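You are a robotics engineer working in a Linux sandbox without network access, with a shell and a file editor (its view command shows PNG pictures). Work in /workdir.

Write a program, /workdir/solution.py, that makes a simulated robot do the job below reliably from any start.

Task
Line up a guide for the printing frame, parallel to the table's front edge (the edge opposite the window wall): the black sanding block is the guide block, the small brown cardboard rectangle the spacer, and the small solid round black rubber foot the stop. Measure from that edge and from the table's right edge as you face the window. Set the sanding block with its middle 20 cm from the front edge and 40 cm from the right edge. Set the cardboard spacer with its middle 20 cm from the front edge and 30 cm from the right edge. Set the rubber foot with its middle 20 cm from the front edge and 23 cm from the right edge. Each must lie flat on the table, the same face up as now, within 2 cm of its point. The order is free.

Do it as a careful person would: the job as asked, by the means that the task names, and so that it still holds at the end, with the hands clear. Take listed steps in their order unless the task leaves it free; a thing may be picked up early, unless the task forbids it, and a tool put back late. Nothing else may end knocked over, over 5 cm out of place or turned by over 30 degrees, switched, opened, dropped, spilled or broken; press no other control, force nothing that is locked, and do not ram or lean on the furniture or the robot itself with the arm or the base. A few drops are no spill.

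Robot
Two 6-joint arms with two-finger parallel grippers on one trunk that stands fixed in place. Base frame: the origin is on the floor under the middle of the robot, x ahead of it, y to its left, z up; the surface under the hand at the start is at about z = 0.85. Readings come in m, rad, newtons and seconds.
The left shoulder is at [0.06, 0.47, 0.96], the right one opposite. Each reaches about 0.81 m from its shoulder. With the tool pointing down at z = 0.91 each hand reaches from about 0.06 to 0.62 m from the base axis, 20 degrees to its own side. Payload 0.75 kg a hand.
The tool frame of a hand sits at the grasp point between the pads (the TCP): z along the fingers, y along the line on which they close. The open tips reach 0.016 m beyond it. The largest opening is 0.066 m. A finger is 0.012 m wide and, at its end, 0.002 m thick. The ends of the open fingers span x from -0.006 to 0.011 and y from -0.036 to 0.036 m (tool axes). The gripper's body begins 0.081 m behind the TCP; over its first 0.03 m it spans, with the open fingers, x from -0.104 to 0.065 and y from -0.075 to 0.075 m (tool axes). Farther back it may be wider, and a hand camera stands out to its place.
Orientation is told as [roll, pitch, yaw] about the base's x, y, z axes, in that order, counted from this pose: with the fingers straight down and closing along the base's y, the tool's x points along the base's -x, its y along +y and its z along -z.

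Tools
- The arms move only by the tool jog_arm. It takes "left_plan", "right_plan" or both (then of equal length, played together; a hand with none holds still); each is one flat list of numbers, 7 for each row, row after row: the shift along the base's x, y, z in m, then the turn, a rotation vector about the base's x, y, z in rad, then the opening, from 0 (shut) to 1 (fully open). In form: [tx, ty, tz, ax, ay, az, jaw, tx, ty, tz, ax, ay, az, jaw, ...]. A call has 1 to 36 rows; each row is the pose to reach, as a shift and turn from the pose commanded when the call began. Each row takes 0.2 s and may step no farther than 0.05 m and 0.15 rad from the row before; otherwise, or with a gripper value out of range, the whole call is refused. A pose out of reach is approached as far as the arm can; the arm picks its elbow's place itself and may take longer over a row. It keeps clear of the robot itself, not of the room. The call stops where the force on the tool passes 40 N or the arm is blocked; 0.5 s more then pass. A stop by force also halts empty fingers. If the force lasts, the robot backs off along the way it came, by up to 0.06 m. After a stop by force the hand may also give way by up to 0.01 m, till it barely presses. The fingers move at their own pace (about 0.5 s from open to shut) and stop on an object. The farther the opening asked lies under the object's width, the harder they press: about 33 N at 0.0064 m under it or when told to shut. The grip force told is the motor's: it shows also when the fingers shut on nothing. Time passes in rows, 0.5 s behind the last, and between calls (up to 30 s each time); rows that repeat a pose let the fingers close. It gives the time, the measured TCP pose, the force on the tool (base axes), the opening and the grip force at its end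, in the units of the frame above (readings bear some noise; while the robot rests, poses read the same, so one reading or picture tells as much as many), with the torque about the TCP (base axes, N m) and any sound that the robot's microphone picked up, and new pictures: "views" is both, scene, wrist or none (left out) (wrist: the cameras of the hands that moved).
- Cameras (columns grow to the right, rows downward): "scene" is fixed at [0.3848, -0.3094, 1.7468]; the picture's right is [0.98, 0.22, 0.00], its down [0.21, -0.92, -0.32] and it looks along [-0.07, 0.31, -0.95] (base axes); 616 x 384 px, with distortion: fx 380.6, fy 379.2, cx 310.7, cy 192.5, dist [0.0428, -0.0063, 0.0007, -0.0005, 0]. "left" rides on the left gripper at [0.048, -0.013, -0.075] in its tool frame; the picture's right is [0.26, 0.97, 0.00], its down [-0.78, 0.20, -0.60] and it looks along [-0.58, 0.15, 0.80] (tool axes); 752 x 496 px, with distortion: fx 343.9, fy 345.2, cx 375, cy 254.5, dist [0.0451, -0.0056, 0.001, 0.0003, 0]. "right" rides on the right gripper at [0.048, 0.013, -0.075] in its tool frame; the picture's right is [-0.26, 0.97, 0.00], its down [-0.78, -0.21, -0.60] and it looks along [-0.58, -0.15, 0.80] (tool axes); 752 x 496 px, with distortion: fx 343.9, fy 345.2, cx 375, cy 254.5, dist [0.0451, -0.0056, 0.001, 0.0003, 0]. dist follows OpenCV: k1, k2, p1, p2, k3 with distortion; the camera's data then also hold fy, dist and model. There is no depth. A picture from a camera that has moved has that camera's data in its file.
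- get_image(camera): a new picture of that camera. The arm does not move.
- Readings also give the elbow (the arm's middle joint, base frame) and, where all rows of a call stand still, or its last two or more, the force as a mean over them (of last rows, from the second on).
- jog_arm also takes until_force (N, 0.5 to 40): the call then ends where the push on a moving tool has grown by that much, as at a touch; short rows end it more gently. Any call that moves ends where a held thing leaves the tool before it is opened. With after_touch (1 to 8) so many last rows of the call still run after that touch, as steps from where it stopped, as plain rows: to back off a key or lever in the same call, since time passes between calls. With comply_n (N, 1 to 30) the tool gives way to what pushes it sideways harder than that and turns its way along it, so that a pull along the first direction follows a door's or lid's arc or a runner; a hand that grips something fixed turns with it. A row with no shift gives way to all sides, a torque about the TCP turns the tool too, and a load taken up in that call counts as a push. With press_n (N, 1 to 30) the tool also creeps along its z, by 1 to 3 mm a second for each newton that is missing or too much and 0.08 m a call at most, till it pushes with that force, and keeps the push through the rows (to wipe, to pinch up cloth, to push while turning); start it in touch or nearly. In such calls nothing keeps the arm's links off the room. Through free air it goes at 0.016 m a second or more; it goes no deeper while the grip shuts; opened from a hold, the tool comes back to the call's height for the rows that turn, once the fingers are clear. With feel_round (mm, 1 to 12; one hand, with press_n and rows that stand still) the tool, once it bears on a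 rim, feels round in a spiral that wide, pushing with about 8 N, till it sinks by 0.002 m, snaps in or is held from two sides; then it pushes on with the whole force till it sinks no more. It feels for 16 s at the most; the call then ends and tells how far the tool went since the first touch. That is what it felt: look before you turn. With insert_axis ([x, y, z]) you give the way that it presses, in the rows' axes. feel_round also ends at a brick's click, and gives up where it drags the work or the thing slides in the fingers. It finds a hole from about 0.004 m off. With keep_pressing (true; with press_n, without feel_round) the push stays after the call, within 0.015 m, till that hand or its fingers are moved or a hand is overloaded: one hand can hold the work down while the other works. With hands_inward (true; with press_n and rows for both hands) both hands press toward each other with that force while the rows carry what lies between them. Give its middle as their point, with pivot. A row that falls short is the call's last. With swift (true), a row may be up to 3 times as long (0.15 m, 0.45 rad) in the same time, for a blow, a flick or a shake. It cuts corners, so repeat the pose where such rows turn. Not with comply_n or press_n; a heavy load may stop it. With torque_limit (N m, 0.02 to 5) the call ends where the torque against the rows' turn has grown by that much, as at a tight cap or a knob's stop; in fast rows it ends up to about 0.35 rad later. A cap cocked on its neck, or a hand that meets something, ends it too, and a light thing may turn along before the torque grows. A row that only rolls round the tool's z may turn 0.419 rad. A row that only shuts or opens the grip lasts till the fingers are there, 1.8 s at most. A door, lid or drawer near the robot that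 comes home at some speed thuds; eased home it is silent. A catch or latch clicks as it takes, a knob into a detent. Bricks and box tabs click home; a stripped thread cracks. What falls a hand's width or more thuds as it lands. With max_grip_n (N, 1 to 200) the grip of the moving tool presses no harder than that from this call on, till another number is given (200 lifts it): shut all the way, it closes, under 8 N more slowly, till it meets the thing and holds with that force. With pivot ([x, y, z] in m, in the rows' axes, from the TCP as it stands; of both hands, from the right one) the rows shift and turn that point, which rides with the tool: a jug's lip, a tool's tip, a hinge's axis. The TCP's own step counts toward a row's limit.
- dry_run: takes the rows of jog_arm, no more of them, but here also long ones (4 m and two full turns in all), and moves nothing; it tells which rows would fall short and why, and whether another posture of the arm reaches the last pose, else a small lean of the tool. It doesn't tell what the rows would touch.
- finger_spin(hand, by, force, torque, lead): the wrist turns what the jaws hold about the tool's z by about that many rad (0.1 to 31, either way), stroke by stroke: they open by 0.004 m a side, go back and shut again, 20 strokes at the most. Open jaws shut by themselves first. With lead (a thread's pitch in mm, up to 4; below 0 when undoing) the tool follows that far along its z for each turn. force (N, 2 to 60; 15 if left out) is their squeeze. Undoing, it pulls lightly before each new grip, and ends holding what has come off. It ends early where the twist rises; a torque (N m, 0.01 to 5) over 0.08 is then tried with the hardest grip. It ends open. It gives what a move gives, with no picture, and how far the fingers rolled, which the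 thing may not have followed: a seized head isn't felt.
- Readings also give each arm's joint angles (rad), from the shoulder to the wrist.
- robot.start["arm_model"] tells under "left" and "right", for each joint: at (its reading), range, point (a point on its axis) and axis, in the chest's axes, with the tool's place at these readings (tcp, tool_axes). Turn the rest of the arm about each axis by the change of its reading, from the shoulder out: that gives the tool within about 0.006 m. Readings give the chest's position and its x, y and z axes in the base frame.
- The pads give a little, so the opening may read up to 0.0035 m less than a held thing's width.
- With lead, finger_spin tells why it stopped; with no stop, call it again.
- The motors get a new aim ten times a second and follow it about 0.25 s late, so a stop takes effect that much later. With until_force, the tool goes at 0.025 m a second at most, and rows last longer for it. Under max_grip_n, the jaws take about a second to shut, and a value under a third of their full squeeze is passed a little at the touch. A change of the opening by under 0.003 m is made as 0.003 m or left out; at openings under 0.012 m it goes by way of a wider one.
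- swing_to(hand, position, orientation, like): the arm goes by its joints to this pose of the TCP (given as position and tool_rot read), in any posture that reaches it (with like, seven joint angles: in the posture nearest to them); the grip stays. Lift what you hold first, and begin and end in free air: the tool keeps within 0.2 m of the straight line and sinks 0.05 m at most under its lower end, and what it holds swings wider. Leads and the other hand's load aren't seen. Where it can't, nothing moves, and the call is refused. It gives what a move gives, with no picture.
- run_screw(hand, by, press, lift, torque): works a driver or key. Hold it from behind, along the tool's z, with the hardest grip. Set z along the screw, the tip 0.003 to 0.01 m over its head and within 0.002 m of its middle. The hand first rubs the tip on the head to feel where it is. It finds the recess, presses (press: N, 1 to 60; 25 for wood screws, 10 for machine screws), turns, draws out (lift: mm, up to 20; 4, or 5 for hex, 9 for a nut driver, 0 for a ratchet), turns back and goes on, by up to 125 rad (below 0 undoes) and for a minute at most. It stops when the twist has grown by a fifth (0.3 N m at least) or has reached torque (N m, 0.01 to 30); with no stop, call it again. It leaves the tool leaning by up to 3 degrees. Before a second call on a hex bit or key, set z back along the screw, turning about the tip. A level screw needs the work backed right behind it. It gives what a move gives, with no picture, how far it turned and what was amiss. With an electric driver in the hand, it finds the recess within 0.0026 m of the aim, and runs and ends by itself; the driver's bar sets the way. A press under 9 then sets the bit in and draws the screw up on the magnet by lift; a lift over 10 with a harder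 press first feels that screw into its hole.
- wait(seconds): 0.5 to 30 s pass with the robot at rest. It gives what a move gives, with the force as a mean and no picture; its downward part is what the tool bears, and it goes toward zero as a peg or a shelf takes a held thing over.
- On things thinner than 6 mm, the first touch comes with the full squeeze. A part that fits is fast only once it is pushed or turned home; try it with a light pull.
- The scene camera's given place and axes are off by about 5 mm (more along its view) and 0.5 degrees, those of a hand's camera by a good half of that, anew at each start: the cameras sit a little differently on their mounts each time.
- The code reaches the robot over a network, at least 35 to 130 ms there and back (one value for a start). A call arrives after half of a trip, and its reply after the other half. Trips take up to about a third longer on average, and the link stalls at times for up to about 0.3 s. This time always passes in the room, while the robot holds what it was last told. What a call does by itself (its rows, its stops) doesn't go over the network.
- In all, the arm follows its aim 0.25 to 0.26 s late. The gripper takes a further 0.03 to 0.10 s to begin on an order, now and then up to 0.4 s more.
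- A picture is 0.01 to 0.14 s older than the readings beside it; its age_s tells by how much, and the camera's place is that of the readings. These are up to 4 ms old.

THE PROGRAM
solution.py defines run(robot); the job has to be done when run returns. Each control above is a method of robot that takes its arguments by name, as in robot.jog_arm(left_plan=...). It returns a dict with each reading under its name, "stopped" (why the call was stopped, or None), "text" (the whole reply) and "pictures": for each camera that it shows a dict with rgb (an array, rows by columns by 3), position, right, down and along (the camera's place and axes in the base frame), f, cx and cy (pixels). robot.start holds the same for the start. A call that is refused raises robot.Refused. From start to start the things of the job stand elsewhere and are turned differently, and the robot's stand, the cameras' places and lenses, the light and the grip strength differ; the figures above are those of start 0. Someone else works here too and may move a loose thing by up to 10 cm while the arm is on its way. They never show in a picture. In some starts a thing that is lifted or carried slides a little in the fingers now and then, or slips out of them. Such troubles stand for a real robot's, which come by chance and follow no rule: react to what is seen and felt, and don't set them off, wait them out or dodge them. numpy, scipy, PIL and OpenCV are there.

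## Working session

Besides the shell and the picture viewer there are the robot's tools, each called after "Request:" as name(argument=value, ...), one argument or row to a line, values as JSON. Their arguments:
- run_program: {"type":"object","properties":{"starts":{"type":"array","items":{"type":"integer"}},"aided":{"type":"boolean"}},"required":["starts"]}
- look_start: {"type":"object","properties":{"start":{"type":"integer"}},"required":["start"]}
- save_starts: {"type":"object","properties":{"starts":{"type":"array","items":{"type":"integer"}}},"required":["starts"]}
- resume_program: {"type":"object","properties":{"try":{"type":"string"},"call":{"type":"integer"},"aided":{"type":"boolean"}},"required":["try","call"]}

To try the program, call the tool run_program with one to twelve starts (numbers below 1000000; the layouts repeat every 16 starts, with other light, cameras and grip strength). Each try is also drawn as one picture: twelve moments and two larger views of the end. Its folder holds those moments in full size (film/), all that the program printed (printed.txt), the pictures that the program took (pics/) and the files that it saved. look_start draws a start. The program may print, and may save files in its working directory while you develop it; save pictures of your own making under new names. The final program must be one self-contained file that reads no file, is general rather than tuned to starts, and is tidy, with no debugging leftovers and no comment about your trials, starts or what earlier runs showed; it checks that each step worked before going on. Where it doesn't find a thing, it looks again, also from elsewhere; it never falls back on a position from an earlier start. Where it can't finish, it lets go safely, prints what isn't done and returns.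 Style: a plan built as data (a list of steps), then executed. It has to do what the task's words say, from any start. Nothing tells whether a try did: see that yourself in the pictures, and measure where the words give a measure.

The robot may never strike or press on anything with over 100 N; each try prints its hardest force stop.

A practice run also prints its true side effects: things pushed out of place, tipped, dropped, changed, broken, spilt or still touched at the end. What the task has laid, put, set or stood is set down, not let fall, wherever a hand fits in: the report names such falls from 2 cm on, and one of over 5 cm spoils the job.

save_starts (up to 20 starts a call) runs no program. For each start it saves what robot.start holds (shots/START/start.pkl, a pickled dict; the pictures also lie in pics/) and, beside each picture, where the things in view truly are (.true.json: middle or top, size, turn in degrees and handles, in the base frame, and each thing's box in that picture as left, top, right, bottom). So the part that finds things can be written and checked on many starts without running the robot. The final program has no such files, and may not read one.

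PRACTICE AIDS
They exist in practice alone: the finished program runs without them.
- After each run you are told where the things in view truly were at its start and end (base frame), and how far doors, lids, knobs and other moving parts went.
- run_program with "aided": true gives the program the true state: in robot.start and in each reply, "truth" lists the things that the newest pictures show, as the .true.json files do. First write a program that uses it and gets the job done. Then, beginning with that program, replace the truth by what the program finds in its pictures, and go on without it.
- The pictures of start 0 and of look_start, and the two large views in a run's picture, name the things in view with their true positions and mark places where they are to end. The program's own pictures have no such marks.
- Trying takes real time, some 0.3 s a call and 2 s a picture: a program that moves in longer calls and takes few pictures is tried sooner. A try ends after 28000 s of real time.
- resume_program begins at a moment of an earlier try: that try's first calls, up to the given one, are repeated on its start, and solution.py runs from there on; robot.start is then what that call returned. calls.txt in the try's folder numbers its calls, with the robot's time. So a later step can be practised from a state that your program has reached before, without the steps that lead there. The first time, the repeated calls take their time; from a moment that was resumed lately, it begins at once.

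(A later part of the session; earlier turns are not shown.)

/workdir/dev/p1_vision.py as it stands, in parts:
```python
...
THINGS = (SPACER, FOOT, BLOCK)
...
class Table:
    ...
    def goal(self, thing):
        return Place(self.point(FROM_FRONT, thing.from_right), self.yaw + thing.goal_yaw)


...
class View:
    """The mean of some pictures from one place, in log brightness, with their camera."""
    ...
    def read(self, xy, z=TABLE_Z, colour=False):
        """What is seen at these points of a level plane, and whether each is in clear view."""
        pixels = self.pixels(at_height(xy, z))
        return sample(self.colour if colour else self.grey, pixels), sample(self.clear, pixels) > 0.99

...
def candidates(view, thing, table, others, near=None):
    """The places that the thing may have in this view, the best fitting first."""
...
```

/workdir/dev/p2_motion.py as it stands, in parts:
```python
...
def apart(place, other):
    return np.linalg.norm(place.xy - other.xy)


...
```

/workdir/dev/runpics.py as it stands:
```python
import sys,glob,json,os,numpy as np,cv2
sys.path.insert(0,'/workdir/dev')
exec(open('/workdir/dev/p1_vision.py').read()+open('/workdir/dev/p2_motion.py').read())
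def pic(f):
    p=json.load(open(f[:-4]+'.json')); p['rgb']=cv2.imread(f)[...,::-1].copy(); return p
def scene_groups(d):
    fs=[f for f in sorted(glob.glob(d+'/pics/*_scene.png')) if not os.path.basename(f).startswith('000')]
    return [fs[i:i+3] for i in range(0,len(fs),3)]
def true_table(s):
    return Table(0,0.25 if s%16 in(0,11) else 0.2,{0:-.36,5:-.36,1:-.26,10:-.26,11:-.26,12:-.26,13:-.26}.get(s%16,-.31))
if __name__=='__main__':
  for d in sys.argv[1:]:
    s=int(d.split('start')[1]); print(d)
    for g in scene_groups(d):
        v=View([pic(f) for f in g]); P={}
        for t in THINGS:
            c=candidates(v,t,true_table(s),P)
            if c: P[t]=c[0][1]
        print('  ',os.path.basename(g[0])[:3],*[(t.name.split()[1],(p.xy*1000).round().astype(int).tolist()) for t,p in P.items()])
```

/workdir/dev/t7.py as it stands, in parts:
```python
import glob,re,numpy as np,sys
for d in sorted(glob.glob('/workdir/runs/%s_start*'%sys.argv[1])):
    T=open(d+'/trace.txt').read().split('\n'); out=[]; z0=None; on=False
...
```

Request:
run_program(
  starts=[512005,512010,512013,600000,600002,600007,777772,777775,777779,900004,900006,900009],
)

```text
start 512005: the program ran to its end; ended at 220 s after 161 calls; force stops 0; side effects: none; picture: runs/016_start512005/film.png
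truly, at the start (base frame, m): sanding block middle [0.265, 0.112, 0.87], turned -90.0 degrees; work table middle [0.865, 0.404, 0.425], turned -90.0 degrees; cardboard spacer middle [0.278, 0.019, 0.852], turned -90.0 degrees; rubber foot middle [0.283, -0.189, 0.856], turned 110.0 degrees; clear tape strip middle [0.725, -0.173, 0.852], its own corners [[0.605, -0.177, 0.852], [0.616, -0.224, 0.852], [0.845, -0.168, 0.852], [0.834, -0.121, 0.852]], 100% lying open; printing screen middle [0.7, -0.073, 0.859], turned -77.0 degrees
truly, at the end (base frame, m): sanding block middle [0.397, 0.033, 0.87], turned -90.0 degrees; work table middle [0.865, 0.404, 0.425], turned -90.0 degrees; cardboard spacer middle [0.397, -0.064, 0.852], turned -91.0 degrees; rubber foot middle [0.398, -0.132, 0.856], turned 110.0 degrees; squeegee middle [0.544, 0.449, 0.861], turned -86.0 degrees

start 512010: the program ran to its end; ended at 281 s after 195 calls; force stops 0; side effects: none; picture: runs/016_start512010/film.png
truly, at the start (base frame, m): sanding block middle [0.276, 0.312, 0.87], turned -90.0 degrees; work table middle [0.865, 0.504, 0.425], turned -90.0 degrees; cardboard spacer middle [0.254, 0.072, 0.852], turned -90.0 degrees; rubber foot middle [0.284, -0.003, 0.856], turned -102.0 degrees; squeegee middle [0.544, 0.55, 0.861], turned -86.0 degrees
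truly, at the end (base frame, m): sanding block middle [0.403, 0.142, 0.87], turned -90.0 degrees; work table middle [0.865, 0.504, 0.425], turned -90.0 degrees; cardboard spacer middle [0.402, 0.042, 0.852], turned -91.0 degrees; rubber foot middle [0.405, -0.028, 0.856], turned -103.0 degrees; squeegee middle [0.544, 0.55, 0.861], turned -86.0 degrees
Looking again: the fingers missed the cardboard spacer

start 512013: the program ran to its end; ended at 275 s after 195 calls; force stops 0; side effects: none; picture: runs/016_start512013/film.png
truly, at the start (base frame, m): sanding block middle [0.264, 0.207, 0.87], turned -90.0 degrees; work table middle [0.865, 0.504, 0.425], turned -90.0 degrees; cardboard spacer middle [0.26, 0.101, 0.852], turned -90.0 degrees; rubber foot middle [0.284, -0.022, 0.856], turned 69.0 degrees; printing screen middle [0.7, 0.028, 0.859], turned -77.0 degrees; clear tape strip middle [0.725, -0.072, 0.852], its own corners [[0.605, -0.077, 0.852], [0.616, -0.124, 0.852], [0.845, -0.068, 0.852], [0.834, -0.021, 0.852]], 100% lying open
truly, at the end (base frame, m): sanding block middle [0.398, 0.138, 0.87], turned -90.0 degrees; work table middle [0.865, 0.504, 0.425], turned -90.0 degrees; cardboard spacer middle [0.399, 0.039, 0.852], turned -91.0 degrees; rubber foot middle [0.4, -0.031, 0.856], turned 69.0 degrees; squeegee middle [0.544, 0.55, 0.861], turned -86.0 degrees
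Looking again: the fingers missed the sanding block

start 600000: the program ran to its end; ended at 243 s after 181 calls; force stops 0; side effects: none; picture: runs/016_start600000/film.png
truly, at the start (base frame, m): sanding block middle [0.335, 0.047, 0.87], turned -90.0 degrees; work table middle [0.915, 0.404, 0.425], turned -90.0 degrees; cardboard spacer middle [0.345, -0.045, 0.852], turned -90.0 degrees; rubber foot middle [0.361, -0.325, 0.856], turned 51.0 degrees
truly, at the end (base frame, m): sanding block middle [0.448, 0.032, 0.87], turned -89.0 degrees; work table middle [0.915, 0.404, 0.425], turned -90.0 degrees; cardboard spacer middle [0.449, -0.063, 0.852], turned -89.0 degrees; rubber foot middle [0.447, -0.133, 0.856], turned 51.0 degrees; squeegee middle [0.594, 0.449, 0.861], turned -86.0 degrees; long tape strip middle [0.589, 0.735, 0.857], its own corners [[0.559, 0.873, 0.86], [0.572, 0.599, 0.883], [0.619, 0.599, 0.874], [0.607, 0.874, 0.864]], 100% lying open; short tape strip middle [0.647, 0.67, 0.855], its own corners [[0.637, 0.726, 0.851], [0.632, 0.617, 0.866], [0.656, 0.616, 0.863], [0.661, 0.724, 0.852]], 100% lying open; release paper middle [0.636, 0.735, 0.859], its own corners [[0.545, 0.886, 0.863], [0.56, 0.584, 0.893], [0.726, 0.584, 0.862], [0.713, 0.886, 0.887]], 100% lying open
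Looking again: the fingers missed the sanding block

start 600002: the program ran to its end; ended at 224 s after 163 calls; force stops 0; side effects: none; picture: runs/016_start600002/film.png
truly, at the start (base frame, m): sanding block middle [0.275, 0.101, 0.87], turned -90.0 degrees; work table middle [0.865, 0.454, 0.425], turned -90.0 degrees; cardboard spacer middle [0.282, -0.041, 0.852], turned -90.0 degrees; rubber foot middle [0.307, -0.226, 0.856], turned -123.0 degrees; clear tape strip middle [0.725, -0.123, 0.852], its own corners [[0.605, -0.127, 0.852], [0.616, -0.174, 0.852], [0.845, -0.118, 0.852], [0.834, -0.071, 0.852]], 100% lying open; printing screen middle [0.7, -0.023, 0.859], turned -77.0 degrees
truly, at the end (base frame, m): sanding block middle [0.397, 0.084, 0.87], turned -89.0 degrees; work table middle [0.865, 0.454, 0.425], turned -90.0 degrees; cardboard spacer middle [0.4, -0.015, 0.852], turned -89.0 degrees; rubber foot middle [0.398, -0.083, 0.856], turned -124.0 degrees; squeegee middle [0.544, 0.499, 0.861], turned -86.0 degrees

start 600007: the program ran to its end; ended at 223 s after 169 calls; force stops 0; side effects: none; picture: runs/016_start600007/film.png
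truly, at the start (base frame, m): sanding block middle [0.306, 0.204, 0.87], turned -90.0 degrees; work table middle [0.865, 0.454, 0.425], turned -90.0 degrees; cardboard spacer middle [0.288, -0.082, 0.852], turned -90.0 degrees; rubber foot middle [0.272, -0.144, 0.856], turned 69.0 degrees; printing screen middle [0.7, -0.023, 0.859], turned -77.0 degrees; clear tape strip middle [0.725, -0.123, 0.852], its own corners [[0.605, -0.127, 0.852], [0.616, -0.174, 0.852], [0.845, -0.118, 0.852], [0.834, -0.071, 0.852]], 100% lying open
truly, at the end (base frame, m): sanding block middle [0.399, 0.087, 0.87], turned -91.0 degrees; work table middle [0.865, 0.454, 0.425], turned -90.0 degrees; cardboard spacer middle [0.399, -0.01, 0.852], turned -91.0 degrees; rubber foot middle [0.398, -0.08, 0.856], turned 68.0 degrees; squeegee middle [0.544, 0.499, 0.861], turned -86.0 degrees

start 777772: the program ran to its end; ended at 221 s after 163 calls; force stops 0; side effects: none; picture: runs/016_start777772/film.png
truly, at the start (base frame, m): sanding block middle [0.3, 0.117, 0.87], turned -90.0 degrees; work table middle [0.865, 0.504, 0.425], turned -90.0 degrees; cardboard spacer middle [0.286, -0.081, 0.852], turned -90.0 degrees; rubber foot middle [0.315, -0.166, 0.856], turned 60.0 degrees
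truly, at the end (base frame, m): sanding block middle [0.399, 0.137, 0.87], turned -91.0 degrees; work table middle [0.865, 0.504, 0.425], turned -90.0 degrees; cardboard spacer middle [0.397, 0.04, 0.852], turned -90.0 degrees; rubber foot middle [0.399, -0.032, 0.856], turned 61.0 degrees

start 777775: the program ran to its end; ended at 228 s after 160 calls; force stops 0; side effects: none; picture: runs/016_start777775/film.png
truly, at the start (base frame, m): sanding block middle [0.3, 0.231, 0.87], turned -90.0 degrees; work table middle [0.865, 0.454, 0.425], turned -90.0 degrees; cardboard spacer middle [0.284, 0.063, 0.852], turned -90.0 degrees; rubber foot middle [0.287, -0.042, 0.856], turned 79.0 degrees; printing screen middle [0.7, -0.022, 0.859], turned -77.0 degrees; clear tape strip middle [0.725, -0.122, 0.852], its own corners [[0.605, -0.127, 0.852], [0.616, -0.174, 0.852], [0.845, -0.118, 0.852], [0.834, -0.071, 0.852]], 100% lying open; squeegee middle [0.544, 0.5, 0.861], turned -86.0 degrees
truly, at the end (base frame, m): sanding block middle [0.4, 0.085, 0.87], turned -91.0 degrees; work table middle [0.865, 0.454, 0.425], turned -90.0 degrees; cardboard spacer middle [0.399, -0.013, 0.852], turned -90.0 degrees; rubber foot middle [0.402, -0.082, 0.856], turned 74.0 degrees

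start 777779: the program ran to its end; ended at 216 s after 159 calls; force stops 0; side effects: none; picture: runs/016_start777779/film.png
truly, at the start (base frame, m): sanding block middle [0.296, 0.213, 0.87], turned -90.0 degrees; work table middle [0.865, 0.454, 0.425], turned -90.0 degrees; cardboard spacer middle [0.315, -0.06, 0.852], turned -90.0 degrees; rubber foot middle [0.282, -0.152, 0.856], turned -70.0 degrees; squeegee middle [0.544, 0.5, 0.861], turned -86.0 degrees
truly, at the end (base frame, m): sanding block middle [0.399, 0.086, 0.87], turned -91.0 degrees; work table middle [0.865, 0.454, 0.425], turned -90.0 degrees; cardboard spacer middle [0.401, -0.012, 0.852], turned -90.0 degrees; rubber foot middle [0.404, -0.081, 0.856], turned -70.0 degrees; squeegee middle [0.544, 0.5, 0.861], turned -86.0 degrees; release paper middle [0.585, 0.785, 0.859], its own corners [[0.495, 0.936, 0.863], [0.509, 0.634, 0.893], [0.676, 0.634, 0.862], [0.662, 0.937, 0.887]], 100% lying open; short tape strip middle [0.638, 0.72, 0.852], its own corners [[0.618, 0.773, 0.852], [0.636, 0.665, 0.86], [0.659, 0.668, 0.857], [0.641, 0.776, 0.852]], 100% lying open

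start 900004: the program ran to its end; ended at 265 s after 187 calls; force stops 0; side effects: none; picture: runs/016_start900004/film.png
truly, at the start (base frame, m): sanding block middle [0.27, 0.137, 0.87], turned -90.0 degrees; work table middle [0.865, 0.454, 0.425], turned -90.0 degrees; cardboard spacer middle [0.28, -0.062, 0.852], turned -90.0 degrees; rubber foot middle [0.261, -0.238, 0.856], turned 16.0 degrees; printing screen middle [0.7, -0.022, 0.859], turned -77.0 degrees; clear tape strip middle [0.725, -0.122, 0.852], its own corners [[0.605, -0.127, 0.852], [0.616, -0.174, 0.852], [0.845, -0.118, 0.852], [0.834, -0.071, 0.852]], 100% lying open
truly, at the end (base frame, m): sanding block middle [0.403, 0.094, 0.87], turned -90.0 degrees; work table middle [0.865, 0.454, 0.425], turned -90.0 degrees; cardboard spacer middle [0.403, -0.008, 0.852], turned -90.0 degrees; rubber foot middle [0.405, -0.078, 0.856], turned 18.0 degrees; squeegee middle [0.544, 0.5, 0.861], turned -86.0 degrees; long tape strip middle [0.539, 0.785, 0.857], its own corners [[0.509, 0.923, 0.86], [0.522, 0.649, 0.883], [0.569, 0.649, 0.874], [0.557, 0.925, 0.864]], 100% lying open; short tape strip middle [0.596, 0.72, 0.855], its own corners [[0.587, 0.776, 0.851], [0.582, 0.667, 0.866], [0.606, 0.666, 0.863], [0.611, 0.774, 0.852]], 100% lying open; release paper middle [0.585, 0.785, 0.859], its own corners [[0.495, 0.936, 0.863], [0.509, 0.634, 0.893], [0.676, 0.634, 0.862], [0.662, 0.937, 0.887]], 100% lying open; short tape strip middle [0.638, 0.72, 0.852], its own corners [[0.618, 0.773, 0.852], [0.636, 0.665, 0.86], [0.659, 0.668, 0.857], [0.641, 0.776, 0.852]], 100% lying open
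Looking again: the fingers missed the cardboard spacer

start 900006: the program ran to its end; ended at 219 s after 156 calls; force stops 0; side effects: none; picture: runs/016_start900006/film.png
truly, at the start (base frame, m): sanding block middle [0.285, 0.094, 0.87], turned -90.0 degrees; work table middle [0.865, 0.454, 0.425], turned -90.0 degrees; cardboard spacer middle [0.29, -0.021, 0.852], turned -90.0 degrees; rubber foot middle [0.268, -0.121, 0.856], turned 4.0 degrees; printing screen middle [0.7, -0.022, 0.859], turned -77.0 degrees; clear tape strip middle [0.725, -0.122, 0.852], its own corners [[0.605, -0.127, 0.852], [0.616, -0.174, 0.852], [0.845, -0.118, 0.852], [0.834, -0.071, 0.852]], 100% lying open
truly, at the end (base frame, m): sanding block middle [0.399, 0.087, 0.87], turned -91.0 degrees; work table middle [0.865, 0.454, 0.425], turned -90.0 degrees; cardboard spacer middle [0.4, -0.013, 0.852], turned -89.0 degrees; rubber foot middle [0.4, -0.08, 0.856], turned 4.0 degrees; squeegee middle [0.544, 0.5, 0.861], turned -86.0 degrees; release paper middle [0.585, 0.785, 0.859], its own corners [[0.495, 0.936, 0.863], [0.509, 0.634, 0.893], [0.676, 0.634, 0.862], [0.662, 0.937, 0.887]], 100% lying open

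start 900009: the program ran to its end; ended at 209 s after 151 calls; force stops 0; side effects: none; picture: runs/016_start900009/film.png
truly, at the start (base frame, m): sanding block middle [0.28, 0.092, 0.87], turned -90.0 degrees; work table middle [0.865, 0.454, 0.425], turned -90.0 degrees; cardboard spacer middle [0.298, -0.003, 0.852], turned -90.0 degrees; rubber foot middle [0.301, -0.096, 0.856], turned 23.0 degrees; printing screen middle [0.7, -0.022, 0.859], turned -77.0 degrees
truly, at the end (base frame, m): sanding block middle [0.401, 0.081, 0.87], turned -91.0 degrees; work table middle [0.865, 0.454, 0.425], turned -90.0 degrees; cardboard spacer middle [0.399, -0.013, 0.852], turned -90.0 degrees; rubber foot middle [0.396, -0.083, 0.856], turned 21.0 degrees; squeegee middle [0.544, 0.5, 0.861], turned -86.0 degrees
```

```bash
cd /workdir/dev && cat > t10.py <<'EOF'
# shifts between surveys that do not end at the thing's goal, for tries that printed something
from runpics import *
for d in sorted(sum((glob.glob('/workdir/runs/%s_start*'%r) for r in sys.argv[1:]),[])):
    said=open(d+'/printed.txt').read().strip() if os.path.exists(d+'/printed.txt') else ''
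    if not said: continue
    s=int(d.split('start')[1]); tb=true_table(s); last={}; out=[]
    for g in scene_groups(d):
        v=View([pic(f) for f in g]); P={}
        for t in THINGS:
            c=candidates(v,t,tb,P)
            if c: P[t]=c[0][1]
        for t in P:
            if t in last and apart(P[t],last[t])>0.008 and apart(P[t],tb.goal(t))>0.025: out.append('%s %.0f mm'%(t.name,1000*apart(P[t],last[t])))
        last=P
    print(os.path.basename(d),'|',said.replace('Looking again: ','').replace('\n','; ')[:110],'|',out,flush=True)
EOF
python t10.py 015 016
```

```text
015_start30004 | the fingers missed the cardboard spacer | ['cardboard spacer 84 mm']
015_start30006 | the fingers missed the rubber foot | ['rubber foot 99 mm']
015_start30007 | the fingers missed the rubber foot | ['rubber foot 96 mm']
015_start30012 | the fingers missed the cardboard spacer | ['cardboard spacer 83 mm']
015_start30015 | the fingers missed the cardboard spacer | ['cardboard spacer 59 mm']
016_start512010 | the fingers missed the cardboard spacer | ['cardboard spacer 86 mm']
016_start512013 | the fingers missed the sanding block | ['sanding block 69 mm']
016_start600000 | the fingers missed the sanding block | ['sanding block 94 mm']
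016_start900004 | the fingers missed the cardboard spacer | ['cardboard spacer 94 mm', 'sanding block 102 mm']
```

```bash
cd /workdir/runs && python ../dev/runpics.py 016_start900004; cd /workdir && md5sum solution.py runs/01[456]_start*/solution.py | cut -c1-32 | sort | uniq -c; grep -cE "pickle|truth|trace|\bopen\(" solution.py; cat runs/01[456]_start*/printed.txt | sort | uniq -c
```

```text
016_start900004
   004 ('spacer', [273, -62]) ('foot', [253, -237]) ('block', [261, 134])
   049 ('spacer', [272, 32]) ('foot', [253, -237]) ('block', [261, 134])
   105 ('spacer', [272, 32]) ('foot', [395, -78]) ('block', [261, 134])
   162 ('spacer', [272, 32]) ('foot', [395, -78]) ('block', [349, 83])
   213 ('spacer', [394, -8]) ('foot', [395, -78]) ('block', [392, 93])
   216 ('spacer', [394, -8]) ('foot', [395, -78]) ('block', [392, 93])
     37 b05815784958902d41596784dcfd6a12
0
      9 Looking again: the fingers missed the cardboard spacer
      3 Looking again: the fingers missed the rubber foot
      2 Looking again: the fingers missed the sanding block
```

View /workdir/runs/016_start900004/film.png

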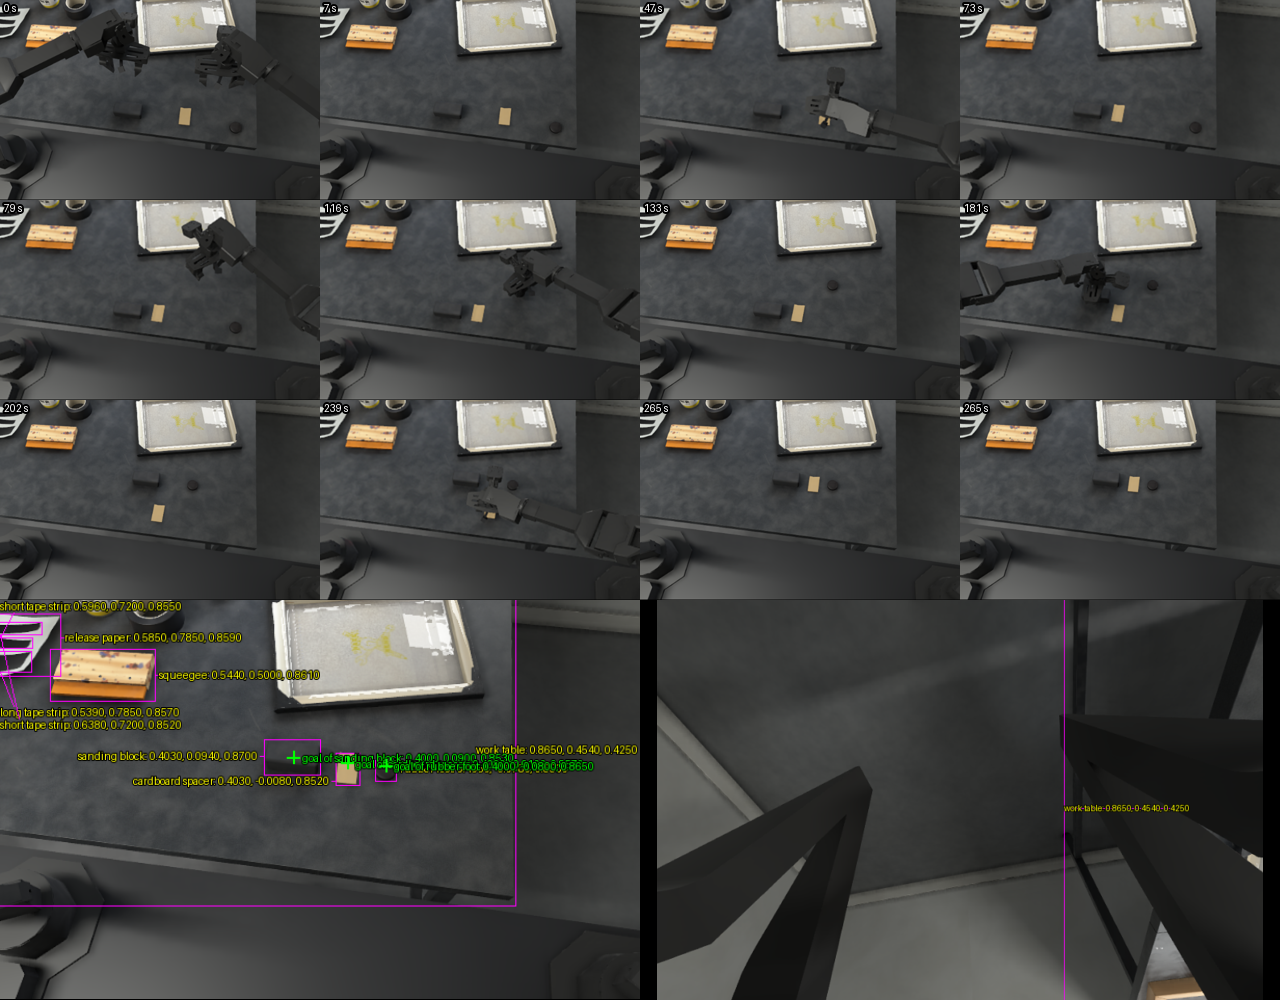

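```bash
cd /workdir/dev && cat > t11.py <<'EOF'
from runpics import *
ds=sorted(sum((glob.glob('/workdir/runs/%s_start*'%r) for r in ('012','014','015','016')),[]))[int(sys.argv[1])::2]
n=0
for d in ds:
    s=int(d.split('start')[1]); tb=true_table(s)
    for g in scene_groups(d)[:-1]:
        v=View([pic(f) for f in g]); P={}; n+=1
        for t in THINGS:
            c=candidates(v,t,tb,P)
            if not c: print(os.path.basename(d),os.path.basename(g[0])[:3],t.name,'none'); continue
            P[t]=c[0][1]; r=[(f,p) for f,p in c if apart(p,c[0][1])>0.015]
            if c[0][0]<0.7 or r and c[0][0]-r[0][0]<0.06:
                print(os.path.basename(d),os.path.basename(g[0])[:3],t.name.split()[1],*['%.2f %s'%(f,(p.xy*1000).round().astype(int)) for f,p in c[:1]+r[:1]],flush=True)
print(n,'surveys')
EOF
(timeout 560 python t11.py 0 > /tmp/a.txt & timeout 560 python t11.py 1 > /tmp/b.txt; wait); cat /tmp/a.txt /tmp/b.txt | head -50
```

```text
012_start1018 224 block 0.76 [394 125] 0.71 [398 106]
016_start777779 181 block 0.82 [386  84] 0.79 [349  81]
016_start900006 180 block 0.86 [393  84] 0.81 [357  81]
107 surveys
014_start2011 220 block 0.77 [453 139] 0.76 [450 115]
015_start30004 212 block 0.79 [399  90] 0.75 [358  86]
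016_start900004 162 block 0.71 [349  83] 0.71 [420  68]
016_start900004 213 block 0.74 [392  93] 0.70 [349  83]
108 surveys
```

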